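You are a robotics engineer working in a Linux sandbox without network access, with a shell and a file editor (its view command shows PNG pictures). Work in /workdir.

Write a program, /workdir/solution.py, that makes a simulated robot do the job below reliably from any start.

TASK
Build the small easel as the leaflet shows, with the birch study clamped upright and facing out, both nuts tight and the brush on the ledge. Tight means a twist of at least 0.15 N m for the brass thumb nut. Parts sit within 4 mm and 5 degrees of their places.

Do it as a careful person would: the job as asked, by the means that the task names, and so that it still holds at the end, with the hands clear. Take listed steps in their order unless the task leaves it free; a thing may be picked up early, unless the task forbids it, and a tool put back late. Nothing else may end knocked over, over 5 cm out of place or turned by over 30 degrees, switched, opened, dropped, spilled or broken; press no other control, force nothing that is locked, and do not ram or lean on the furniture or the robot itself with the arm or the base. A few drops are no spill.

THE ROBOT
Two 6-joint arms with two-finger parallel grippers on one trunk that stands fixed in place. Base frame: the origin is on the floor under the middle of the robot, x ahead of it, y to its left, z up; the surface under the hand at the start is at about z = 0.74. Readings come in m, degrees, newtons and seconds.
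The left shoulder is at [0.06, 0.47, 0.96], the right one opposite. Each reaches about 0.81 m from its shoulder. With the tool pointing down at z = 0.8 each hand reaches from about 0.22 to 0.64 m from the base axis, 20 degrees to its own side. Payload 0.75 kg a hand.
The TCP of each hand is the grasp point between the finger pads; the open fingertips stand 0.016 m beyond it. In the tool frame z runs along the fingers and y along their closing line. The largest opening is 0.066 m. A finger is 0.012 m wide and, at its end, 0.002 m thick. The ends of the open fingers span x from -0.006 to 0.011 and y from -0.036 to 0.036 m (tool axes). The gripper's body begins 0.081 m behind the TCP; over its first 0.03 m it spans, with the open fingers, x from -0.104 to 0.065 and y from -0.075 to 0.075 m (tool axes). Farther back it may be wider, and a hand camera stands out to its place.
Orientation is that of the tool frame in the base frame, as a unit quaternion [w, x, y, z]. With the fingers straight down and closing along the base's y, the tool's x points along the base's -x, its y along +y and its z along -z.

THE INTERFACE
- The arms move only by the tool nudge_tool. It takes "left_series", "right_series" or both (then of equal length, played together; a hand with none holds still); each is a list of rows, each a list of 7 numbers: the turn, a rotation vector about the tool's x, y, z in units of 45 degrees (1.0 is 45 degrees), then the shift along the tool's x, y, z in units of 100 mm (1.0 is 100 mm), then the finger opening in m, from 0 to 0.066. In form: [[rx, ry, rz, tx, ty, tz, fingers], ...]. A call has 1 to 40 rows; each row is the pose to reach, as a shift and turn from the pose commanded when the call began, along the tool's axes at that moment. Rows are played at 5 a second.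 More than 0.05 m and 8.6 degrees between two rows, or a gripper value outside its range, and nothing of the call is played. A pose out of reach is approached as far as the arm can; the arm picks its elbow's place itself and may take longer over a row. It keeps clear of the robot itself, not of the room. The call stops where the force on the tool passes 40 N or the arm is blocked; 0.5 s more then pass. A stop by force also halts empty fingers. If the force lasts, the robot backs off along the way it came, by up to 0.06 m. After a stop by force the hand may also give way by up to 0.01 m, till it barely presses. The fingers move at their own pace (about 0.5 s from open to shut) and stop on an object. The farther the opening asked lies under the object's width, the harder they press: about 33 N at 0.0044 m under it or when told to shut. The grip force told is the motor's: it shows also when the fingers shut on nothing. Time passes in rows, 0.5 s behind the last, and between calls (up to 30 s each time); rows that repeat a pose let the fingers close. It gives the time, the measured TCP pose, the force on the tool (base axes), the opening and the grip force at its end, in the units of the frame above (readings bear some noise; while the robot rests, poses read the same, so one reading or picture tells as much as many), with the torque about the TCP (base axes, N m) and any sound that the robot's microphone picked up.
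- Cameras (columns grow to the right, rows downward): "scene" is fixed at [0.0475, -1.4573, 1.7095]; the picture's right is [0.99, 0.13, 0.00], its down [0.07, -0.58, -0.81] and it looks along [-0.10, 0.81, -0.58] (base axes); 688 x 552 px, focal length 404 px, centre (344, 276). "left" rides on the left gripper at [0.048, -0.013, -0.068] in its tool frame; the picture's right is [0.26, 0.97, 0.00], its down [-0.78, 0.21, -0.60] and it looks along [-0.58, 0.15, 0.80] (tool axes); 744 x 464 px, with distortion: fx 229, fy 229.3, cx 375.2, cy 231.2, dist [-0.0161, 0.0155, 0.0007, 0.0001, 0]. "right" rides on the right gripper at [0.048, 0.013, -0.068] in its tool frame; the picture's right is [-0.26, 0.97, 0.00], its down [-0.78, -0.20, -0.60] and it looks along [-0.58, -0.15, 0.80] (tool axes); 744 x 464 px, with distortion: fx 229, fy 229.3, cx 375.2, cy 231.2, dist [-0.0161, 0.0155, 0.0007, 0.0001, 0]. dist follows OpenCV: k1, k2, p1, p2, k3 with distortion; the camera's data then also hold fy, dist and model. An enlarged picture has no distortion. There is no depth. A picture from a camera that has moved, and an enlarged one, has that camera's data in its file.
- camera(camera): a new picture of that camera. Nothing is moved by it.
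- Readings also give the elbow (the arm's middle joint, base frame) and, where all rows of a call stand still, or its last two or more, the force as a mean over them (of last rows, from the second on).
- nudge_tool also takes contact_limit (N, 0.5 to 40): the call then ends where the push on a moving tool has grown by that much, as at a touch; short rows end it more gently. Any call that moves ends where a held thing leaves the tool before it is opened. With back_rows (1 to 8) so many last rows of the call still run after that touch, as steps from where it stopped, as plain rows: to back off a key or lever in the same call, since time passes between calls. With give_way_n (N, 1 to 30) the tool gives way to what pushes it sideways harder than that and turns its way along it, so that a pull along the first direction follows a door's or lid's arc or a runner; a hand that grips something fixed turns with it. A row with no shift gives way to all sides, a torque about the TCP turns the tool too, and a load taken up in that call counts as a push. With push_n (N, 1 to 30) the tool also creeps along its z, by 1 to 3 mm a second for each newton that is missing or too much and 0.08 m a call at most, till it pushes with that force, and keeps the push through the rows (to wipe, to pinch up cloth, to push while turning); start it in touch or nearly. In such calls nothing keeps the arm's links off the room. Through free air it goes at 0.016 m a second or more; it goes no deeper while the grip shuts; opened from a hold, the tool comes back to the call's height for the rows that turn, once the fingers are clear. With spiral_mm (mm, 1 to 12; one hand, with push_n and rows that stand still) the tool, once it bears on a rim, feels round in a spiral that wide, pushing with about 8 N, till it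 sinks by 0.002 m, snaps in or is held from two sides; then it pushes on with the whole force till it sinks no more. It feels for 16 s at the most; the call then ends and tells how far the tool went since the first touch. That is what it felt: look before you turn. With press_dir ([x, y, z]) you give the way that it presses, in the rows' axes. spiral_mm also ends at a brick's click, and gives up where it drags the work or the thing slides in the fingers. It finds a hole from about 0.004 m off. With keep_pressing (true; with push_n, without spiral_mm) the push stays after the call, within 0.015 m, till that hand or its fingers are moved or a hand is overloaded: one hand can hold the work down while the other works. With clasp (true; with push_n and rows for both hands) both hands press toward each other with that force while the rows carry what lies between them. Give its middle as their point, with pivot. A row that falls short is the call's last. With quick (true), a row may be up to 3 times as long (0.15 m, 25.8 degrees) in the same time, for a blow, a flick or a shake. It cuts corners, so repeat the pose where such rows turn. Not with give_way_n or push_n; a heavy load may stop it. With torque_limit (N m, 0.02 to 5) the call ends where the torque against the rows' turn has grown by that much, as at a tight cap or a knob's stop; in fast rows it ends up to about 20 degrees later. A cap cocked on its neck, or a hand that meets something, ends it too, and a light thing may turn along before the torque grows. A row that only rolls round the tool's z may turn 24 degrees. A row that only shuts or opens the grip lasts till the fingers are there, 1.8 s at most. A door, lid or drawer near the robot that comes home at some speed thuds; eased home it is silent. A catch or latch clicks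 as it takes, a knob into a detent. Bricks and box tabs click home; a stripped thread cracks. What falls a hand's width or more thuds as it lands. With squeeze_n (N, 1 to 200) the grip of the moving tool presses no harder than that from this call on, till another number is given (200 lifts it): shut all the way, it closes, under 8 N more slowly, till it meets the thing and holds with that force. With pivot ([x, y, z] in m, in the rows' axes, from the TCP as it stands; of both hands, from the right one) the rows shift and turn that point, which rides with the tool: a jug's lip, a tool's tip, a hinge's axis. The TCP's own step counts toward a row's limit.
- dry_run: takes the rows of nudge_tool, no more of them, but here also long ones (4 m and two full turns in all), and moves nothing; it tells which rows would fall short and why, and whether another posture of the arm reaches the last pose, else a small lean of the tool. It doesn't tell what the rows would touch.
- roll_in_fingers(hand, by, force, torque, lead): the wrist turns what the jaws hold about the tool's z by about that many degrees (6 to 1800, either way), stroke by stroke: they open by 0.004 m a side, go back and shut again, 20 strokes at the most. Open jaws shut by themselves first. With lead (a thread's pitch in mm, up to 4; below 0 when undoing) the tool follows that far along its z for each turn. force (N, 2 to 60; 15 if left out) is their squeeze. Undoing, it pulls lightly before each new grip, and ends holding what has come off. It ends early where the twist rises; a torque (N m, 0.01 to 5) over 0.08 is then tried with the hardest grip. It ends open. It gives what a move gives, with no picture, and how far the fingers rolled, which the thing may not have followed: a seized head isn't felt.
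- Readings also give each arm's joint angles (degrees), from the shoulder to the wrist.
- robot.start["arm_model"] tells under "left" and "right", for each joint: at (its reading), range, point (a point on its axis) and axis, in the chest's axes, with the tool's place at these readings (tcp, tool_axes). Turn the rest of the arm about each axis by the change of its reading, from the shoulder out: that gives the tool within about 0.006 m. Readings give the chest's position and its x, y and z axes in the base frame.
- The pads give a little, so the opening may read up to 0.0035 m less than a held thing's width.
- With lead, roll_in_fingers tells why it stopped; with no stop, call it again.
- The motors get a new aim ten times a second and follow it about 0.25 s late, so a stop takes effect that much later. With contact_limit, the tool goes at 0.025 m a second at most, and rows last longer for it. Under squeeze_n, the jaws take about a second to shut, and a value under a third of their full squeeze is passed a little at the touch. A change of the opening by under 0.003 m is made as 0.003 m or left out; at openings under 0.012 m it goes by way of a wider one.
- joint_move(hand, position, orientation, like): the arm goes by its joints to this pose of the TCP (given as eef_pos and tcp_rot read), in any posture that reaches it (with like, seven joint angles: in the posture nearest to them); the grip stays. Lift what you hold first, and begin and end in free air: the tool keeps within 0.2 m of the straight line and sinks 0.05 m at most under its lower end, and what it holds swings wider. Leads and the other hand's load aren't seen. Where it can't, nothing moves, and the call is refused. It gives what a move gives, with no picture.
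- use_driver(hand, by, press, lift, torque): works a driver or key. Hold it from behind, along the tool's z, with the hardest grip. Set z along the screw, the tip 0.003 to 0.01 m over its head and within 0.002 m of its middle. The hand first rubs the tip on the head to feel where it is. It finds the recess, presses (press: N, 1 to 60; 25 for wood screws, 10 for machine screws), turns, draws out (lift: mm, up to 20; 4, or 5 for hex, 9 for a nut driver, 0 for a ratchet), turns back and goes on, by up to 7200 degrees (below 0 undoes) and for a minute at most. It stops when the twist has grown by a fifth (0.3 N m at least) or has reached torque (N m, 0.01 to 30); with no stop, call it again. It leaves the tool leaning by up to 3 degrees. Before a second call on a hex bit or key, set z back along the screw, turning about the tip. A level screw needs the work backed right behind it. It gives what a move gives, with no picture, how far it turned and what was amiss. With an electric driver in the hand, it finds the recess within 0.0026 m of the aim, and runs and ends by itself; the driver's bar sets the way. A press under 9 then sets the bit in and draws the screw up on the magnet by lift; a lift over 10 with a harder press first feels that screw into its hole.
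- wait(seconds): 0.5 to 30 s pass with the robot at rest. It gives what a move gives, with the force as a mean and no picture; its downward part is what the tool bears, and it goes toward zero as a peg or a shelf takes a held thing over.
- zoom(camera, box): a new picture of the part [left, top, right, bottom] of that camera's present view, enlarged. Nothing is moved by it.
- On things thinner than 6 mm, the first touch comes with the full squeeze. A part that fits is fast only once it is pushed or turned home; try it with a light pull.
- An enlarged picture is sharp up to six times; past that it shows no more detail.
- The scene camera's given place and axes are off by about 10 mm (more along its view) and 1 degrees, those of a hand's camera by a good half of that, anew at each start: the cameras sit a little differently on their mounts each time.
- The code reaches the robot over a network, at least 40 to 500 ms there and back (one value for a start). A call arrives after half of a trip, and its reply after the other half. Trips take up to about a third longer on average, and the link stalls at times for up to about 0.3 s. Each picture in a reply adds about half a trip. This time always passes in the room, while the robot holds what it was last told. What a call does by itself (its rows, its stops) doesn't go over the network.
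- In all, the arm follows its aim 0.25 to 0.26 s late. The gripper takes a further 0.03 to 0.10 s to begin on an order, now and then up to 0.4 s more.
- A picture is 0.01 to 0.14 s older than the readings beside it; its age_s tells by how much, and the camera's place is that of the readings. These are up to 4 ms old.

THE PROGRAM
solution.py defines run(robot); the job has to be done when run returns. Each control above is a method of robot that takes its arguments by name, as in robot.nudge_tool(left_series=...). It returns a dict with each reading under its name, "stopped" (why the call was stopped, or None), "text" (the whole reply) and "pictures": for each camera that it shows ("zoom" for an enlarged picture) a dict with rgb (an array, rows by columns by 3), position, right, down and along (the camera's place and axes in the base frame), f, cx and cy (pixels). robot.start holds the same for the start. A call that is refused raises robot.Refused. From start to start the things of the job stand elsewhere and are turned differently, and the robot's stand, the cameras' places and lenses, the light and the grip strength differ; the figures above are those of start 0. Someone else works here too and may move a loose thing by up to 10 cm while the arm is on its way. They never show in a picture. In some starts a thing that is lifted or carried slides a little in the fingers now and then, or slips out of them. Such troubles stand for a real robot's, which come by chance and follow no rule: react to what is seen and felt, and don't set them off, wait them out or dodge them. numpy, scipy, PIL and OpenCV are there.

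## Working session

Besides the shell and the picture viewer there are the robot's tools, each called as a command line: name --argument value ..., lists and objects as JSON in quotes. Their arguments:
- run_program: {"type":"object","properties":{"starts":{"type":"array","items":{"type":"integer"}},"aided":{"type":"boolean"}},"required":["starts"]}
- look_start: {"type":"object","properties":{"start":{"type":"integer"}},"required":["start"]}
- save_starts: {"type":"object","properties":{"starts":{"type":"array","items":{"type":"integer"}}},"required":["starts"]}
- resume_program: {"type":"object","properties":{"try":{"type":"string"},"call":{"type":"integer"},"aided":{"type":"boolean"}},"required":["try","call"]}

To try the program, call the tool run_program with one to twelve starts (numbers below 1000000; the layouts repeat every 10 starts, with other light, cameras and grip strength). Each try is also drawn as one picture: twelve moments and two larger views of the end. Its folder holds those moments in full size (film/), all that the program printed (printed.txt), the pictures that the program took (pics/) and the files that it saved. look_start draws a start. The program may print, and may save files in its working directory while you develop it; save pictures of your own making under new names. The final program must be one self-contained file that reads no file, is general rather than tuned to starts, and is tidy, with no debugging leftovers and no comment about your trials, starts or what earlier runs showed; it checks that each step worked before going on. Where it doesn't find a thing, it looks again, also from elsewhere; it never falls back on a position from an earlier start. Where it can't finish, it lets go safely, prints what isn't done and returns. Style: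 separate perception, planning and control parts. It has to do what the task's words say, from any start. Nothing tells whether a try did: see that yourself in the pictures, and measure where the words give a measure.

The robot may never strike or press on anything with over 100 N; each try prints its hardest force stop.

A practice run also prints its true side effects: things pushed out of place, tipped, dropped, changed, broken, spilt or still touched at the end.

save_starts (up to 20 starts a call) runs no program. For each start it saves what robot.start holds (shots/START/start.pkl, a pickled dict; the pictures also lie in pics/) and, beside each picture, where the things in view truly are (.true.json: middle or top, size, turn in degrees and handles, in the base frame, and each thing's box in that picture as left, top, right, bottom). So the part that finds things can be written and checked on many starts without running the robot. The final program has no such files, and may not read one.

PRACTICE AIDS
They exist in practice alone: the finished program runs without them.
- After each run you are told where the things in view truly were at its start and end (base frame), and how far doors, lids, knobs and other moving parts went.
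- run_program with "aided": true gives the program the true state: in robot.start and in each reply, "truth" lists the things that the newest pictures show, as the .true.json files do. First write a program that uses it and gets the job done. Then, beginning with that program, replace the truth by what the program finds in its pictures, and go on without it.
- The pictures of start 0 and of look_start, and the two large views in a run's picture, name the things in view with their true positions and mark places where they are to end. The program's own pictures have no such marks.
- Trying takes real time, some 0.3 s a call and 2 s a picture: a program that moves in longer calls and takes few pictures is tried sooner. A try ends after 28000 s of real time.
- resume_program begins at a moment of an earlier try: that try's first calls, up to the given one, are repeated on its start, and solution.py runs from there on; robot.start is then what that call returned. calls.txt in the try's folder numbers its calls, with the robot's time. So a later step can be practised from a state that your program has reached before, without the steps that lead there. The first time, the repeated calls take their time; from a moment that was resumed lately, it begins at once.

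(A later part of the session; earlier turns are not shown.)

```bash
cd /workdir; cat src/n_skills.py src/o_seating.py
```

```text
# ============================================================================
# CONTROL 2: moving about, looking, and handling a part
# ============================================================================


class Handling:
    def __init__(self, robot):
        self.robot, self.tracker = robot, Tracker(np.round(robot.start["chest position"], 3))
        self.arms = {side: Arm(robot, self.tracker, side) for side in SIDES}
        for side in SIDES:
            self.arms[side].partner = self.arms[OTHER[side]]
        self.eyes, self.planner = Eyes(robot, self.tracker), Planner(self.tracker)

    # ---- moving about

    def drive(self, side, goals, gap=-0.002):
        """Goes to the first of some postures that has a gap round it and a free way to it. Tells whether there was one."""
        for goal in goals:
            route = np.isfinite(goal).all() and self.planner.route(side, goal, gap)
            if route:
                if not self.arms[side].follow(route[0], np.interp(route[1], (0.005, FAR), (SLOW, FAST))):
                    raise Trouble(f"the {side} arm was stopped on its way")
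                return True
        return False

    def park(self, side):
        return self.drive(side, self.arms[side].solve(RESTING[side]))

    def travel(self, side, tools):
        """Goes to the first of some poses of the tool that it can, with an idle other arm sent home if that stands in the way."""
        goals, idle = self.arms[side].solve(np.array(tools)), not self.tracker.held(OTHER[side])
        if not (self.drive(side, goals) or idle and self.park(OTHER[side]) and self.drive(side, goals)):
            raise Trouble(f"the {side} arm has no free way")

    def make_way(self, side, tools):
        """Sends the other arm home if it stands near some poses of this one."""
        postures = self.arms[side].solve(np.array(tools))
        space = self.planner.space(side, self.planner.arm(OTHER[side]))
        if space.gaps(postures[np.isfinite(postures).all(axis=1)], FULLY_OPEN).min(initial=FAR) < 0.025:
            self.park(OTHER[side])

    # ---- looking

    def watch(self, side, focus, names=(), busy=(), **options):
        """Brings a camera to where it sees the named parts near a focus, clear of some poses (busy) of the other tool."""
        subjects = [(shape_of(name), self.tracker.place(name)) for name in names]
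        postures = [self.arms[OTHER[side]].solve(tool) for tool in busy]
        bodies = [body for angles in postures if np.isfinite(angles).all() for body in self.planner.arm(OTHER[side], angles)]
        return self.drive(side, self.planner.view(side, focus, subjects, busy=bodies, **options)[:5])

    def calibrate(self, side):
        self.arms[side].anchor()
        for opening in (0.03, FULLY_OPEN):
            self.arms[side].grip(opening)
            self.eyes.calibrate(side)

    def find(self, names):
        """Looks over the board, each time where it has been seen least, till the named parts are known."""
        tracker, eyes = self.tracker, self.eyes
        grid = np.stack(np.meshgrid(*(np.arange(-half, half + 0.01, 0.025) for half in BOARD_HALF + 0.025), [0.01]), -1).reshape(-1, 3)
        wants, lookers = np.ones(len(grid)), [side for side in SIDES if not tracker.held(side)]
        for count in range(16):
            missing = [name for name in names if not tracker.knows(name)]
            if not missing:
                return
            points, views = apply(tracker.place("board") if tracker.knows("board") else IN_FRONT, grid), {}
            for side in lookers:
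                if self.arms[side].fingers < FULLY_OPEN:
                    self.arms[side].grip(FULLY_OPEN)
                views[side] = self.planner.overview(side, points, wants, functools.partial(eyes.shown, side, eyes.covered(side, own=True)))
            side = max(views, key=lambda side: views[side][1])
            if self.drive(side, views[side][0][:2]) or self.park(OTHER[side]) and self.drive(side, views[side][0]):
                wants[eyes.shown(side, eyes.covered(side), apply(inv(tracker.place(side + " camera")), points))] *= 0.15
                for hint in eyes.survey(side, missing, thorough=count > 7):
                    near = np.linalg.norm(points[:, None, :2] - hint[::5, :2], axis=2).min(axis=1) < 0.04
                    wants[near] = 30 * np.median(wants) / max(1, near.sum()) ** 0.5
        missing = [name for name in names if not tracker.knows(name)]
        if missing:
            raise Trouble("cannot find: " + ", ".join(missing))

    def sight(self, side, name):
        """Measures a part from where the camera is. Tells whether it was seen."""
        return name in self.eyes.look(side, [name], self.eyes.whole(name), [name])

    def locate(self, name):
        """Measures a part that lies on the board from a good viewpoint, and forgets it if it is not there."""
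        middle = middle_of(name, self.tracker.place(name))
        for side in sorted(SIDES, key=lambda side: abs(SHOULDERS[side][1, 3] - middle[1])):
            near = 0.1 + 0.3 * shape_of(name).size.max()
            if not self.tracker.held(side) and self.watch(side, middle, [name], distances=(near, 0.33), elevations=(30, 85)):
                if self.sight(side, name):
                    return
        self.tracker.forget(name)
        raise Trouble(f"the {name} is not where it was")

    def check_hold(self, side, name):
        """Measures a held part, with the other hand's camera if its own does not show it."""
        other, middle = OTHER[side], middle_of(name, self.tracker.place(name))
        if not (self.sight(side, name) or self.watch(other, middle, [name], distances=(0.18, 0.33)) and self.sight(other, name)):
            raise Trouble(f"the {name} is not seen in the fingers")

    # ---- taking and letting go

    def reach_for(self, side, name, grasp):
        """Brings the open fingers round a part, measuring it on the way."""
        tracker, arm, planned, opening = self.tracker, self.arms[side], self.tracker.place(name), grasp.openings[0]
        parent = tracker.parent[name]

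        def target(back):
            return tracker.place(name) @ grasp.poses[0] @ shift(z=-back)

        def look_from(back):
            arm.settle(target(back), 0.004 if back > 0.03 else 0.002)
            if not self.sight(side, name) and parent == "room" and name != "base" and back > 0.03:
                self.locate(name)
                raise Trouble(f"the {name} does not show from the hand")
            if np.linalg.norm(apply(tracker.place(name) - planned, grasp.poses[0][:3, 3])) > (0.015 if parent == "room" else 0.03):
                raise Trouble(f"the {name} has moved")

        if parent not in SIDES:
            self.make_way(side, [target(0), target(STAND_OFF), shift(z=LIFT) @ target(0)])
        if arm.fingers > opening + 0.003:
            arm.grip(opening)
        far = max(self.planner.stand_off(side, target(0), opening), 0.08 * (parent in SIDES))
        self.travel(side, [target(far), target(STAND_OFF)])
        arm.grip(opening)
        if apart(arm.tool(), target(0))[0] > STAND_OFF + 0.02:
            look_from(far)
        look_from(STAND_OFF)
        arm.settle(target(STAND_OFF), 0.004, loose=target(0)[:3, 2])
        look_from(0.02)
        if arm.settle(target(0.02), 0.002) > 0.005 or arm.settle(target(0), 0.0015) > 0.004:
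            self.let_go(side, opening)
            raise Trouble(f"the fingers do not get round the {name}")

    def close_on(self, side, name, grasp):
        self.reach_for(side, name, grasp)
        if not -0.0045 < self.arms[side].grip(0) - grasp.widths[0] < 0.003:
            self.let_go(side, grasp.openings[0])
            raise Trouble(f"the fingers did not close on the {name}")

    def take(self, side, name, grasp):
        self.close_on(side, name, grasp)
        carry = adjoint(grasp.poses[0] @ shift(*PINCH))
        self.tracker.add(name, side, inv(grasp.poses[0]), carry @ spread((2, 0.7, 2), (2.5, 3, 1.5)) @ carry.T)

    def let_go(self, side, opening=None):
        """Opens the fingers and draws them back. What they held stays where it is."""
        tracker, arm, name = self.tracker, self.arms[side], self.tracker.held(side)
        if arm.fingers == 0:
            arm.relax()
        if name:
            tracker.attach(name, "room")
        arm.grip(opening or tracker.opening[side] + 0.012)
        arm.line(arm.tool() @ shift(z=-self.planner.stand_off(side, arm.tool(), arm.fingers)), free=False)

    def pick_up(self, side, name, grasp):
        """Lifts a part, and sets it down again if it does not come up as it should."""
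        arm = self.arms[side]
        self.take(side, name, grasp)
        below = arm.tool()
        try:
            if not arm.line(shift(z=LIFT) @ below):
                raise Trouble(f"the {name} did not come up")
            self.check_hold(side, name)
            if apart(inv(self.tracker.local[name]), grasp.poses[0])[1] > 20:
                raise Trouble(f"the {name} has swung in the fingers")
        except Trouble:
            if arm.holds():
                arm.line(below, CREEP, free=False)
                self.let_go(side)
            self.tracker.forget(name)
            raise

    def hand_over(self, side, name, step):
        self.travel(side, [step.place @ inv(self.tracker.local[name])])
        self.sight(side, name)
        self.take(OTHER[side], name, step.grasp)
        self.let_go(side)
        self.check_hold(OTHER[side], name)

    def lay(self, side, name, step):
        tracker, arm = self.tracker, self.arms[side]

        def target(height):
            return shift(z=height) @ step.place @ inv(tracker.local[name])

        self.make_way(side, [target(0), target(LIFT), target(0) @ shift(z=-STAND_OFF)])
        self.travel(side, [target(LIFT)])
        self.eyes.look(side, ["board", name], self.eyes.whole(name, 0.1), [name])
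        arm.settle(target(0.012), 0.002)
        self.sight(side, name)
        arm.line(target(-0.003), CREEP, free=False)
        self.let_go(side)
        tracker.add(name, "room", flat_near(name, tracker.place(name)), shape_of(name).spread(2, 2))
        if not self.sight(side, name):
            self.locate(name)
        self.eyes.rest(name)


# ============================================================================
# CONTROL 3: seating a part on the easel, with the other hand's camera watching
# ============================================================================


class Seating:
    """One attempt to lower a held part onto its seat."""

    def __init__(self, handling, name, place):
        self.handling, self.tracker, self.planner, self.name = handling, handling.tracker, handling.planner, name
        self.side, self.fitting = self.tracker.parent[name], FITTINGS_OF[kind(name)]
        self.arm, self.seat = handling.arms[self.side], inv(self.tracker.place("base")) @ place
        self.tips = np.outer(self.fitting.tips, EY)
        self.guides = self.planner.posts(name, self.seat) or ["ledge" if self.tracker.parent.get("ledge") == "base" else "base"]
        self.views = []

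    def place(self, height):
        return self.planner.over_seat(self.name, self.seat, height)

    def tool(self, height):
        return self.place(height) @ inv(self.tracker.local[self.name])

    def offsets(self):
        """Where the part's tips are from their seats, in the sockets' axes."""
        tips, axes = apply(self.tracker.place(self.name), self.tips), self.planner.easel()[:3, :3]
        height = ((tips - apply(self.place(0), self.tips)) @ axes)[:, 2].mean()
        return (tips - apply(self.place(height), self.tips)) @ axes + height * EZ

    def height(self):
        return self.offsets()[:, 2].mean()

    def astray(self):
        """How far the part is off its way down, and by how much it is turned."""
        return np.abs(self.offsets()[:, :2]).max(), apart(self.tracker.place(self.name), self.place(0))[1]

    def doubt(self):
        """How uncertain it is where the part's tips are across their way down."""
        deviations = []
        for guide in self.guides:
            covariance = self.tracker.belief(guide, self.name)[1]
            slopes = [(inv(self.planner.easel()) @ self.tracker.place(self.name))[:2, :3] @ np.c_[np.eye(3), -skew(tip)] for tip in self.tips]
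            deviations.append(min(np.linalg.eigvalsh(slope @ covariance @ slope.T)[-1] for slope in slopes) ** 0.5)
        return max(deviations)

    def new_view(self, height):
        """Brings the other hand's camera to a new view of the tips at about this height."""
        watcher, top = OTHER[self.side], self.fitting.gates[0] + self.fitting.drop + HOVER
        busy = [self.tool(level) for level in np.linspace(0, top, 2 + int(top / 0.04))] + [self.tool(0) @ shift(z=-STAND_OFF)]
        near = 0.09 + 0.8 * np.ptp(self.fitting.tips)
        self.handling.watch(watcher, self.place(height)[:3, 3], [self.name] + self.guides, busy, distances=(near, 0.32), used=self.views)
        self.views.append(self.tracker.place(watcher + " camera")[:3, 3])

    def inspect(self, touched=(), wide=False):
        """Measures the part and what guides it with both cameras. Tells whether the part was seen."""
        eyes, names, touched = self.handling.eyes, self.guides + [self.name], set(touched)
        margin = np.array(list(itertools.product((-1, 1), repeat=3))) * (0.07 if wide else 0.04)
        around = (apply(self.tracker.place(self.name), self.tips)[:, None] + margin).reshape(-1, 3)
        seen = eyes.look(self.side, names, np.vstack([eyes.whole(self.name), around]), touched)
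        seen |= eyes.look(OTHER[self.side], names, np.vstack([eyes.whole(self.name), around]) if wide else around, touched - seen)
        return self.name in seen

    def line_up(self, height):
        """Holds the part in free air right over its way down."""
        for attempt in range(7):
            tips, leeway = apply(self.tracker.local[self.name], np.vstack([self.tips, 0.05 * EZ])), self.fitting.leeway * (1 + 0.1 * attempt)
            self.arm.settle(self.tool(height), 0.35 * leeway, tips, self.planner.easel()[:3, 2])
            if not self.inspect() or self.doubt() > 0.45 * leeway:
                self.new_view(height)
            elif self.astray()[0] + 1.2 * self.doubt() < leeway and self.astray()[1] < 1.2 + 0.2 * attempt:
                return
        raise Trouble(f"the {self.name} cannot be lined up")

    def lower(self, height):
        """Lowers the part, which may rub. Tells whether it got there."""
        self.arm.line(self.tool(height), CREEP if self.height() - height < 0.03 else SLOW, free=False)
        self.inspect(["base", self.name, *self.guides])
        return self.height() < max(height, 0) + 0.0025

    def levels(self):
        """The heights at which to stop and look on the way down."""
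        marks = [gate - 0.008 for gate in self.fitting.gates if gate > 0.015] + [self.fitting.drop - 0.003]
        levels = marks[:1]
        for upper, lower in zip(marks, marks[1:]):
            levels += list(np.linspace(upper, lower, 2 + int((upper - lower) / 0.035))[1:])
        return levels

    def run(self):
        first = self.fitting.gates[0] + self.fitting.drop
        self.handling.make_way(self.side, [self.tool(0), self.tool(first + HOVER), self.tool(0) @ shift(z=-STAND_OFF)])
        self.handling.travel(self.side, [self.planner.approach(self.name) @ self.tool(0)])
        self.new_view(first)
        self.inspect([self.name], wide=True)
        for _ in range(3):
            self.line_up(first + 0.005)
            if all(self.lower(level) or self.lower(level) for level in self.levels()):
                return
            self.arm.line(self.tool(first + 0.012), free=False)
            self.new_view(first)
            self.inspect([self.name], wide=True)
        raise Trouble(f"the {self.name} does not go down")
```

```bash
cd /workdir; cat src/oa_dragging.py src/p_job.py; cat dev/e11.py dev/e10.py
```

```text
# ============================================================================
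# CONTROL 4: dragging a part that stays on what bears it
# ============================================================================


class Dragging:
    """Pulls a pinched part along in short stages. It learns how hard the part drags, since the soft arm gives way to that."""

    def __init__(self, handling, side, name, friction):
        self.handling, self.tracker, self.side, self.name = handling, handling.tracker, side, name
        self.arm, self.friction = handling.arms[side], friction
        self.first = self.arm.tool()

    def pinch(self):
        return apply(self.arm.tool(), PINCH)

    def pull(self, step, yaw=0.0):
        """Shifts the pinch by a level step, and turns the hand about the vertical."""
        tracker, arm, before, turned = self.tracker, self.arm, self.pinch(), heading(self.arm.tool() @ inv(self.first))
        rotation, goal = rz(turned + yaw) @ self.first, np.r_[(before + step)[:2], apply(self.first, PINCH)[2]]
        direction = unit(step)
        if not arm.line(pose(rotation, goal) @ shift(*-PINCH), 1.5 * CREEP, free=False, force=self.friction * direction):
            raise Trouble(f"the {self.name} is stuck")
        give = np.radians(arm.give(tracker.angles(self.side), direction)) @ (arm.tool()[:3, :3] @ ARM.jacobian(tracker.angles(self.side))[:3]).T
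        self.friction = np.clip(self.friction + 0.6 * ((goal - self.pinch()) @ direction) / (give @ direction), 0, 10)
        went = shift(*((self.pinch() - before) * [1, 1, 0]))
        went = went @ shift(*before) @ rz(0.7 * (heading(arm.tool() @ inv(self.first)) - turned)) @ shift(*-before)
        tracker.local[self.name] = inv(tracker.place(tracker.parent[self.name])) @ went @ tracker.place(self.name)
        carry = adjoint(inv(tracker.place(self.name)) @ shift(*self.pinch()))
        tracker.loosen(self.name, carry @ spread((1, 1, 0.4), (0.3, 0.3, 0.7 + 50 * np.linalg.norm(step))) @ carry.T)
        self.inspect()

    def inspect(self):
        eyes, seen = self.handling.eyes, set()
        for side in (OTHER[self.side], self.side):
            seen |= eyes.look(side, [self.name], eyes.whole(self.name, 0.02), {self.name} - seen)
        if self.name not in seen:
            raise Trouble(f"the {self.name} is out of sight")

    def towards(self, goal):
        """One stage towards a pose of the part."""
        place = self.tracker.place(self.name)
        yaw = np.clip(heading(goal @ inv(place)), -6, 6)
        wrist = heading(self.arm.tool() @ inv(self.first))
        self.pull((apply(goal @ inv(place), self.pinch()) - self.pinch()) * [1, 1, 0], np.clip(wrist + yaw, -20, 20) - wrist)


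# ============================================================================
# THE JOB
# ============================================================================


class Job(Handling):
    def seat(self, side, name, step):
        seating = Seating(self, name, step.place)
        seating.run()
        self.let_go(side)
        self.tracker.add(name, "base", seating.seat, shape_of(name).spread(1.5, 1.2))
        for watcher in SIDES:
            self.sight(watcher, name)

    def advance(self, name, steps=None):
        """Takes one step with a part towards its seat."""
        self.find(["base", name])
        held = self.tracker.parent[name] in SIDES
        plan = self.planner.next_step(name, steps) if held else self.planner.first_step(name, steps)
        if not plan:
            raise Trouble(f"there is no way to handle the {name}")
        side, grasp, step = plan
        with self.attempt(step.action if held else "pick up"):
            if held:
                {"seat": self.seat, "hand over": self.hand_over, "lay": self.lay}[step.action](side, name, step)
            else:
                self.pick_up(side, name, grasp)

    @contextlib.contextmanager
    def attempt(self, action):
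        """Tells the planner whether an action worked."""
        self.planner.setbacks[action] += 1
        yield
        self.planner.setbacks.clear()

    def recover(self):
        for side in SIDES:
            name = self.tracker.held(side)
            if name and not self.arms[side].holds():
                self.tracker.forget(name)

    def persist(self, what, done, step, tries=14):
        for _ in range(tries):
            if done():
                return
            try:
                step()
            except Trouble as trouble:
                print("Trying again:", trouble)
                self.recover()
        if not done():
            raise Trouble(what)

    def fit(self, name):
        self.persist(f"the {name} is not fitted", lambda: self.tracker.parent.get(name) == "base", lambda: self.advance(name))

    def drag(self, name, places, friction):
        """Drags a part through as many of some poses as one grasp allows. Gives the Dragging, with the part still pinched."""
        plan = self.planner.grasp_along(name, places)
        if not plan:
            raise Trouble(f"there is no way to drag the {name}")
        side, grasp, count = plan
        middle = places[count // 2]
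        busy = [place @ grasp.poses[0] for place in places[:count:3]]
        self.watch(OTHER[side], middle_of(name, middle), [name], busy, distances=(0.25, 0.45), elevations=(25, 70))
        self.close_on(side, name, grasp)
        dragging = Dragging(self, side, name, friction)
        for place in places[count - 1::-3][::-1]:
            dragging.towards(place)
        return dragging

    def prepare(self):
        for side in SIDES:
            self.calibrate(side)
        for side in SIDES:
            self.eyes.survey(side, [])
        self.find(["base", *LOOSE_PARTS])

    def steps(self):
        yield self.prepare
        for name in ("upright 1", "upright 2", "ledge", "mast", "study", "clamp", "rail"):
            yield functools.partial(self.fit, name)


def run(robot):
    job = Job(robot)
    try:
        for step in job.steps():
            step()
    except Trouble as trouble:
        print("Not done:", trouble)
def state(s,tag):
    a=s.arm; r=a.reply; log('##',tag,'h %.2f'%(1e3*s.height()),'q',s.tracker.angles(s.side),'F',np.array(r[s.side+'_ft_force']),'M',r[s.side+'_wrist_torque'],'w',r[s.side+'_width'])
def experiment(job):
    T,P=job.tracker,job.planner; name='nut 1'
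    side,g,step=P.next_step(name); arm=job.arms[side]
    q=arm.solve(step.place@g.poses[0]); place=step.place@rz(q[5]+135); log('q',q,arm.solve(place@g.poses[0]))
    s=Seating(job,name,place); first=.012
    job.travel(side,[P.approach(name)@s.tool(0)]); s.new_view(first); s.inspect([name],wide=True)
    s.line_up(first+.004); state(s,'lined'); save(job)
    s.lower(.009); state(s,'lower 9')
    s.lower(.006); state(s,'lower 6'); save(job)
    up=P.easel()[:3,2]
    for k in range(3):
        h=s.height(); s.seat=s.seat@rz(-90); arm.line(s.tool(h),SLOW,free=False,force=-3*up); s.inspect([name]); state(s,'turned')
    save(job)
    arm.line(s.tool(s.height()+.001),SLOW,free=False,force=3*up); s.inspect([name]); state(s,'pulled')
def experiment(job):
    T,P=job.tracker,job.planner
    T.add('home','base',np.eye(4),spread(.01,.01)); T.attach('home','room')
    for k in range(3):
        L=P.lane(T.place('home'),lambda p:2*P.nut_costs(p)); log('lane',len(L),(L[-1]-T.place('home'))[:2,3]*1e3,P.nut_costs(L[-1:]),P.nut_costs(T.place('base')[None]))
        if len(L)<4: break
        d=job.drag('base',L[1:],4.0); job.let_go(d.side); job.sight(d.side,'base'); save(job)
    def stop(*a): raise KeyError('stop')
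    job.seat=stop
    try: job.fit('nut 1')
    except KeyError: pass
    del job.seat
```

```bash
cd /workdir; cat src/k_planner.py
```

```text
# ============================================================================
# PLANNING 3: the next step that brings a part nearer to its seat, and where to watch from
# ============================================================================

# action: "seat", "hand over" or "lay". place: the part's pose at the end of it. grasp: that of the other hand.
Step = collections.namedtuple("Step", "action cost place grasp")
RESTING = {side: np.array([shift(x, sign * y, z) @ ry(180) for x, y, z in ((0.3, 0.43, 1.06), (0.3, 0.55, 1.1), (0.38, 0.45, 1.13))])
           for side, sign in zip(SIDES, (1, -1))}


class Planner:
    def __init__(self, tracker):
        self.tracker, self.rng = tracker, np.random.default_rng(0)
        self.setbacks = collections.Counter()

    def scenery(self, without=()):
        """The bodies of the room and of all parts that no hand holds."""
        tracker = self.tracker
        bodies = [(ROBOT_AND_TABLE, tracker.place("trunk"))]
        if tracker.knows("board"):
            bodies.append((BEYOND_BOARD, tracker.place("board")))
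        free = [name for name in tracker.parts() if name not in without and tracker.parent[name] not in SIDES]
        return bodies + [(shape_of(name), tracker.place(name)) for name in free]

    def arm(self, side, angles=None):
        """The bodies of an arm and of what it holds."""
        tracker = self.tracker
        bodies = arm_bodies(tracker.linkage(side), side, tracker.angles(side) if angles is None else angles, tracker.opening[side])
        return bodies + [(shape_of(name), bodies[-1][1] @ tracker.local[name]) for name in tracker.children(side)]

    def space(self, side, bodies):
        """The room for an arm with what it holds."""
        name = self.tracker.held(side)
        return Space(self.tracker.linkage(side), side, bodies, name and (shape_of(name), self.tracker.local[name]))

    def stand_off(self, side, tool, opening):
        """How far back along the fingers from a pose of the tool the hand is clear of things, or as clear as it gets."""
        backs, space = STAND_OFF + 0.015 * np.arange(6), self.space(side, self.scenery() + self.arm(OTHER[side]))
        postures = space.linkage.solve(np.array([tool @ shift(z=-back) for back in backs]))
        gaps, within = np.full(len(backs), -FAR), np.isfinite(postures).all(axis=1)
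        gaps[within] = space.gaps(postures[within], opening)
        usable = np.minimum.accumulate(gaps) > min(gaps[0] - 0.002, 0.004)
        return backs[np.where(usable, np.minimum(gaps, PATH_GAP + 0.004) - 0.05 * backs, -1).argmax()]

    def route(self, side, goal, gap=-0.002):
        space, opening = self.space(side, self.scenery() + self.arm(OTHER[side])), self.tracker.opening[side]
        return space.route(self.tracker.angles(side), goal, opening, self.rng) if space.gaps(goal[None], opening)[0] > gap else None

    def costs(self, side, name, grasps, places, lift=EZ * LIFT, without=()):
        """For each grasp and place, the cost of taking the part from there or of setting it down."""
        if not len(grasps) or not len(places):
            return np.full((len(grasps), max(1, len(places))), np.inf)
        lines = lines_of(np.array(places), grasps, lift)
        space = Space(self.tracker.linkage(side), side, self.scenery((name, *without)))
        cost = space.cost_along(lines.reshape(-1, *lines.shape[2:]), np.repeat(grasps.openings, len(places)))
        return cost.reshape(len(grasps), len(places)) + ((grasps.twists(kind(name), np.array(places)) / 0.08) ** 2 if lift.any() else 0)

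    # ---- seats

    def easel(self):
        return self.tracker.place("base") @ SOCKETS

    def seats(self, name):
        """The poses in the room, all alike, of the first seat for this kind of part that is still free."""
        tracker, fitting = self.tracker, FITTINGS_OF[kind(name)]
        taken = [tracker.place(other)[:3, 3] for other in tracker.children("base") if kind(other) == kind(name) and other != name]
        seats = [self.easel() @ seat for seat in fitting.seats]
        seat = next(seat for seat in seats if all(np.linalg.norm(seat[:3, 3] - spot) > 0.03 for spot in taken))
        return seat @ np.array(fitting.alike)

    def over_seat(self, name, seat, height):
        """The pose at a height over a seat (in the base's axes), with the part's holes round the posts as they really stand."""
        tracker = self.tracker
        place, holes, crossings = shift(*self.easel()[:3, 2] * height) @ tracker.place("base") @ seat, [], []
        for post in self.posts(name, seat):
            relative = inv(place) @ tracker.place(post)
            crossings.append(relative[:2, 3] - relative[:2, 2] * relative[2, 3] / relative[2, 2])
            holes.append((0, POST_GAP * round(crossings[-1][1] / POST_GAP)))
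        if not holes:
            return place
        holes, misses = np.array(holes), np.array(crossings) - holes
        yaw = -(holes[:, 1] @ misses[:, 0]) / (holes[:, 1] @ holes[:, 1] + 1e-9)
        return place @ shift(*misses.mean(axis=0)) @ rz(np.degrees(yaw))

    def approach(self, name):
        """From where a part comes to its seat, as a shift in the room."""
        fitting = FITTINGS_OF[kind(name)]
        aside = np.array([-0.03, 0, 0.01]) * (name in FROM_THE_FRONT)
        return shift(*self.easel()[:3, :3] @ (aside + EZ * (fitting.gates[0] + fitting.drop + HOVER)))

    def posts(self, name, seat):
        """The posts that guide a part to its seat (in the base's axes)."""
        tracker, wanted = self.tracker, {"ledge": "upright", "rail": "upright", "nut": "upright", "clamp": "mast"}.get(kind(name))
        posts = [post for post in tracker.children("base") if kind(post) == wanted]
        return [post for post in posts if kind(name) != "nut" or abs(tracker.local[post][1, 3] - seat[1, 3]) < 0.03]

    def seating_costs(self, side, name, grasps):
        fitting, up = FITTINGS_OF[kind(name)], self.easel()[:3, 2]
        places = shift(*up * fitting.drop) @ self.seats(name)
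        usable = coaxial(grasps) if kind(name) == "nut" else np.ones(len(grasps), bool)
        costs = np.full((len(grasps), len(places)), np.inf)
        costs[usable] = self.costs(side, name, grasps[usable], places, self.approach(name)[:3, 3] - up * fitting.drop)
        return costs + 10 * np.abs(np.array(fitting.alike)[:, 1, 3])

    def final_grasps(self, name):
        """For each arm the best grasps in which it can seat the part."""
        grasps = grasps_of(kind(name))
        return {side: grasps.best(self.seating_costs(side, name, grasps).min(axis=1), 400) for side in SIDES}

    # ---- steps with a part in the hand: each gives, for the best of some grasps, its index and the Step

    def seat(self, side, name, grasps, finals):
        costs = self.seating_costs(side, name, grasps) + grasps.costs[:, None]
        index, seat = np.unravel_index(costs.argmin(), costs.shape)
        return index, Step("seat", costs[index, seat], self.seats(name)[seat], None)

    def hand_over(self, side, name, grasps, finals):
        best = 0, Step("hand over", np.inf, None, None)
        for rank, index in enumerate(grasps.varied(30)):
            if grasps.costs[index] < best[1].cost - 0.5 and (rank < 14 or best[1].place is None):
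                step = self.meeting(side, name, grasps[index], finals[OTHER[side]])
                best = min(best, (index, step), key=lambda entry: entry[1].cost)
        return best

    def meeting(self, side, name, grasp, wanted):
        """A pose in the air at which the other hand can take the part in one of the wanted grasps."""
        tracker, other, none = self.tracker, OTHER[side], Step("hand over", np.inf, None, None)
        if not len(wanted):
            return none
        backs = np.array([shift(z=-back) for back in (0, STAND_OFF / 2, STAND_OFF)])
        giving = grasp.poses[0] @ backs
        giver = Obstacles([(shape, tool) for tool in giving for shape in (HANDS[side], finger_blocks(round(1000 * grasp.openings[0])))])
        gaps = np.min([giver.hand_gaps(other, wanted.poses @ back, wanted.openings, 0.025) for back in backs], axis=0)
        wanted = wanted.best(np.where(gaps > 0.008, 0.01 / np.maximum(gaps, 0.008) - 0.3, np.inf), 24)
        if not len(wanted):
            return none
        turns = Rotation.random(2500, random_state=self.rng).as_matrix()
        middles = self.rng.uniform((0.28, -0.16, 0.93), (0.52, 0.16, 1.18), (len(turns), 3))
        places = poses(turns, middles - turns @ shape_of(name).centre)
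        own = tracker.linkage(side).solve(places[:, None] @ giving)
        free = np.isfinite(own).all(axis=(1, 2))
        places, own = places[free], own[free]
        theirs = tracker.linkage(other).solve(places[:, None, None] @ wanted.poses[:, None] @ backs)
        costs = wanted.costs + strain(theirs).max(axis=2) + strain(own).max(axis=1)[:, None]
        costs += np.nan_to_num(self.way(other, theirs[:, :, 0]) + self.way(side, own[:, :1]))
        scenery = self.scenery((name,))
        for flat in np.argsort(costs, axis=None)[:60]:
            at, index = np.unravel_index(flat, costs.shape)
            if not np.isfinite(costs[at, index]):
                break
            arms = {side: (own[at], grasp.openings[0]), other: (theirs[at, index], wanted.openings[index])}
            gaps = [Obstacles(scenery).gaps_of(shape_of(name), places[at:at + 1])[0] - 0.02]
            for arm, (angles, opening) in arms.items():
                facing = arm_bodies(tracker.linkage(OTHER[arm]), OTHER[arm], arms[OTHER[arm]][0][0], arms[OTHER[arm]][1])
                load = shape_of(name), inv(grasp.poses[0] if arm == side else wanted.poses[index])
                gaps.append(Space(tracker.linkage(arm), arm, facing).gaps(angles, opening).min() - 0.007)
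                gaps.append(Space(tracker.linkage(arm), arm, scenery, load).gaps(angles, opening).min() - PATH_GAP)
            if min(gaps) > 0:
                return Step("hand over", grasp.costs[0] + costs[at, index], places[at], wanted[index])
        return none

    def way(self, side, angles):
        """A small cost for the way that an arm has to go."""
        return 0.3 * np.abs(angles - self.tracker.angles(side)) @ LEVERS

    def spots(self, name, way, count=1500):
        """Free poses on the board at which the part could be laid."""
        board, shape = self.tracker.place("board"), shape_of(name)
        points = apply(board, np.c_[self.rng.uniform(-BOARD_HALF, BOARD_HALF, (count, 2)), np.zeros(count)])
        yaws = poses(spin(2, self.rng.uniform(0, 360, count)), points * [1, 1, 0])
        places = yaws @ laid(name, way)
        corners = np.einsum("nij,cj->nci", (inv(board) @ places)[:, :2], np.c_[shape.corners.reshape(-1, 3), np.ones(8 * len(shape.corners))])
        places = places[np.all(np.abs(corners) < BOARD_HALF - 0.012, axis=(1, 2))]
        others = [body for body in self.scenery((name, "board")) if body[0] is not ROBOT_AND_TABLE] + [(FITTINGS, board)]
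        return places[Obstacles(others).gaps_of(shape, places, 0.025) > 0.018]

    def lay_for(self, side, name, grasps, takers, spots):
        """Laying the part on one of some spots, from which an arm can take it in one of its grasps (takers)."""
        later = np.full(len(spots), np.inf)
        for arm, wanted in takers.items():
            if len(wanted):
                later = np.minimum(later, (self.costs(arm, name, wanted, spots) + wanted.costs[:, None]).min(axis=0))
        good = np.argsort(later)[:min(120, np.isfinite(later).sum())]
        if not len(good):
            return 0, Step("lay", np.inf, None, None)
        grasps = grasps[np.arange(min(len(grasps), 80))]
        alike = np.array(FITTINGS_OF[kind(name)].alike if len(grasps) == 1 else [np.eye(4)])
        places = (spots[good, None] @ alike).reshape(-1, 4, 4)
        costs = self.costs(side, name, grasps, places) + grasps.costs[:, None] + np.repeat(later[good], len(alike))
        index, spot = np.unravel_index(costs.argmin(), costs.shape)
        return index, Step("lay", costs[index, spot], places[spot], None)

    def lay(self, side, name, grasps, finals):
        takers = {arm: wanted[self.spread_out(wanted, 24)] for arm, wanted in finals.items()}
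        return self.lay_for(side, name, grasps, takers, self.spots(name, WAYS_TO_LIE[kind(name)][0])[:400])

    def spread_out(self, grasps, count):
        return self.rng.permutation(min(len(grasps), 4 * count))[:count]

    def lay_aside(self, side, name, grasps, finals, allowed=None):
        """Laying the part the usual way up where the other arm, or failing that this one, gets at it easily."""
        spots = self.spots(name, WAYS_TO_LIE[kind(name)][0])
        spots = (spots if allowed is None else spots[allowed(spots)])[:200]
        every = grasps_of(kind(name))
        from_above = every[(laid(name, WAYS_TO_LIE[kind(name)][0]) @ every.poses)[:, 2, 2] < -0.6]
        sample = from_above[self.spread_out(from_above, 60)]
        takers = {OTHER[side]: sample, side: Grasps(sample.poses, sample.widths, sample.costs + 3)}
        return self.lay_for(side, name, grasps, takers, spots)

    def hand_back(self, side, name, grasps, finals):
        """Handing the part over in any grasp, for a fresh start."""
        every = grasps_of(kind(name))
        return self.hand_over(side, name, grasps, {OTHER[side]: every.best(self.rng.uniform(0, 2, len(every)), 400)})

    def choose(self, name, options, steps=None):
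        """The simplest kind of step that is open to some arm in one of its grasps (options), at the least cost."""
        finals, best = self.final_grasps(name), None
        for extra, step_with in enumerate(steps or (self.seat, self.hand_over, self.lay, self.lay_aside, self.hand_back)):
            if best and (best[0] < extra + 1.5 or extra > 2):
                break
            for side, grasps in options.items():
                if len(grasps):
                    index, step = step_with(side, name, grasps, finals)
                    cost = step.cost + extra + 1.2 * self.setbacks[step.action]
                    if cost < (best[0] if best else np.inf):
                        best = cost, side, grasps[index], step
        return best and best[1:]

    def first_step(self, name, steps=None):
        """The arm and the grasp that should take up a part, with the Step to follow; or None."""
        grasps, place = grasps_of(kind(name)), self.tracker.place(name)
        whim = self.rng.uniform(0, self.setbacks["pick up"], len(grasps))
        return self.choose(name, {side: grasps.best(self.costs(side, name, grasps, [place])[:, 0] + whim, 400) for side in SIDES}, steps)

    def next_step(self, name, steps=None):
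        """The same for a part that is held."""
        side = self.tracker.parent[name]
        grasp = Grasps([inv(self.tracker.local[name])], [self.tracker.opening[side]], [0.0])
        return self.choose(name, {side: grasp}, steps)

    # ---- dragging

    def nut_costs(self, bases):
        """For each pose of the base, the strain of the arm that can best turn both nuts from above."""
        tools = np.array([[SOCKETS @ seat @ shift(z=height) @ rz(roll) @ ry(180) for seat in FITTINGS_OF["nut"].seats
                           for height in (0.01, 0.055)] for roll in (0, 180)])
        strains = [strain(self.tracker.linkage(side).solve(bases[:, None, None] @ tools)) for side in SIDES]
        return np.min(strains, axis=(0, 2)).max(axis=1)

    def lane(self, home, goal_costs):
        """Poses along which the easel can be dragged over the board to the best goal. All have the heading of home."""
        tracker, step = self.tracker, 0.006
        cells = np.stack(np.meshgrid(np.arange(-22, 6), np.arange(-44, 45)), axis=-1).reshape(-1, 2)
        places = home @ poses(np.tile(np.eye(3), (len(cells), 1, 1)), np.c_[cells * step, np.zeros(len(cells))])
        pads = np.array([apply_each(inv(tracker.place("board")) @ places, np.r_[pad, 0]) for pad in rectangle(0, 0, 0.07, 0.116)])
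        inside = (BOARD_HALF - np.abs(pads[..., :2])).min(axis=(0, 2))
        loose = [(shape_of(name), tracker.place(name)) for name in tracker.children("room") if name not in ("base", "board")]
        gaps = Obstacles(loose + [(FITTINGS, tracker.place("board"))]).gaps_of(SHAPES["base"], places)
        prices = 1 + (0.015 / np.maximum(np.minimum(gaps, inside), 0.001)) ** 2
        pairs = cKDTree(cells).query_pairs(2.3, output_type="ndarray")
        lengths = np.linalg.norm(np.diff(cells[pairs], axis=1)[:, 0], axis=1) * step * prices[pairs].mean(axis=1)
        start = np.linalg.norm(places[:, :3, 3] - tracker.place("base")[:3, 3], axis=1).argmin()
        ways, before = dijkstra(coo_matrix((lengths, pairs.T), (len(cells),) * 2), False, start, return_predecessors=True)
        costs = 3 * ways + goal_costs(places) + 0.1 * prices
        chain = [costs.argmin()]
        while chain[-1] != start:
            chain.append(before[chain[-1]])
        return places[chain[::-1]] if np.isfinite(costs.min()) else None

    def grasp_along(self, name, places):
        """The arm and the grasp that can drag a part through the most of some poses, and through how many; or None."""
        every, riders, options = grasps_of(kind(name)), self.tracker.children(name), []
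        for side in SIDES:
            whim = self.rng.uniform(0, self.setbacks["drag"], len(every))
            grasps = every.best(self.costs(side, name, every, [self.tracker.place(name)], np.zeros(3))[:, 0] + whim, 3000 // len(places))
            costs = np.maximum.accumulate(self.costs(side, name, grasps, places, np.zeros(3), riders), axis=1) + grasps.costs[:, None]
            costs += np.linspace(6, 0, len(places)) - 1.5 * (np.arange(len(places)) == len(places) - 1)
            if np.isfinite(costs).any():
                index, last = np.unravel_index(costs.argmin(), costs.shape)
                options.append((costs[index, last], side, grasps[index], last + 1))
        return min(options, key=lambda option: option[0])[1:] if options else None

    # ---- views

    def cameras(self, side, foci, distances, elevations, pitches, count=1500):
        """Camera poses within reach that have a focus so far above the picture's middle; their postures and costs."""
        rng, mount = self.rng, self.tracker.local[side + " camera"]
        around = spin(2, rng.uniform(0, 360, count)) @ spin(1, 90 + rng.uniform(*elevations, count))
        turns = around @ spin(2, rng.uniform(0, 360, count)) @ spin(0, -rng.uniform(*pitches, count))
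        cameras = poses(turns, rng.choice(foci, count) - around[:, :, 2] * rng.uniform(*distances, (count, 1)))
        angles = self.tracker.linkage(side).solve(cameras @ inv(mount))
        within = np.isfinite(angles).all(axis=1)
        return cameras[within], angles[within], strain(angles[within]) + self.way(side, angles[within])

    def free_among(self, side, angles, costs, bodies, count):
        """The indices of the cheapest postures that keep clear of some bodies."""
        order = np.argsort(costs)[:4 * count]
        return order[self.space(side, bodies).gaps(angles[order], self.tracker.opening[side]) > PATH_GAP + 0.006][:count]

    def overview(self, side, points, wants, shown):
        """High postures, the best first, that show most of some points by how much each is wanted; and that amount.
        shown tells for points in the camera's axes whether they are in its open view."""
        cameras, angles, costs = self.cameras(side, points[wants > 0.2 * wants.max()], (0.25, 0.46), (50, 90), (0, 35), 2500)
        local = np.einsum("npi,nij->npj", points - cameras[:, None, :3, 3], cameras[:, :3, :3])
        sharpness = ramp((cameras[:, 2, 3, None] - BOARD_TOP) / (local ** 2).sum(axis=2), 0.8, 2.2)
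        gains = (shown(local) * sharpness) @ wants * (cameras[:, 2, 3] > BOARD_TOP + 0.24) / (1 + 0.3 * costs)
        best = self.free_among(side, angles, -gains, self.scenery(), 5)
        return angles[best], gains[best].max(initial=0)

    def view(self, side, focus, subjects, distances=(0.12, 0.32), elevations=(5, 80), busy=(), used=()):
        """Postures, the best first, from which a camera sees the edges of some bodies (subjects) near the focus.
        They keep clear of the busy bodies, and differ from the camera positions already used."""
        bodies = self.scenery() + self.arm(OTHER[side])
        cameras, angles, costs = self.cameras(side, [focus], distances, elevations, (20, 33))
        best = self.free_among(side, angles, costs, bodies + list(busy), 70)
        cameras, angles, costs = cameras[best], angles[best], costs[best]
        solids = [solid for shape, place in bodies[2:] for solid in shape.solids_at(place)]
        for k, eye in enumerate(cameras[:, :3, 3]):
            costs[k] += 6 * np.linalg.norm(eye - focus) + sum(max(0, 2 - angle_between(eye - focus, old - focus) / 25) for old in used)
            moved = [(np.c_[planes[:, :3], planes[:, 3] - planes[:, :3] @ eye], centre - eye, radius) for planes, centre, radius in solids]
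            for shape, place in subjects:
                points, _, _, seen = shape.contour(apply(inv(place), eye))
                points = apply(place, points)
                near = np.argsort(np.linalg.norm(points - focus, axis=1))[:400:4]
                shown = seen[near] & ~hidden(points[near] - eye, moved)
                costs[k] -= 1.5 * np.log(shown.mean() + 0.02)
        return angles[np.argsort(costs)]
```

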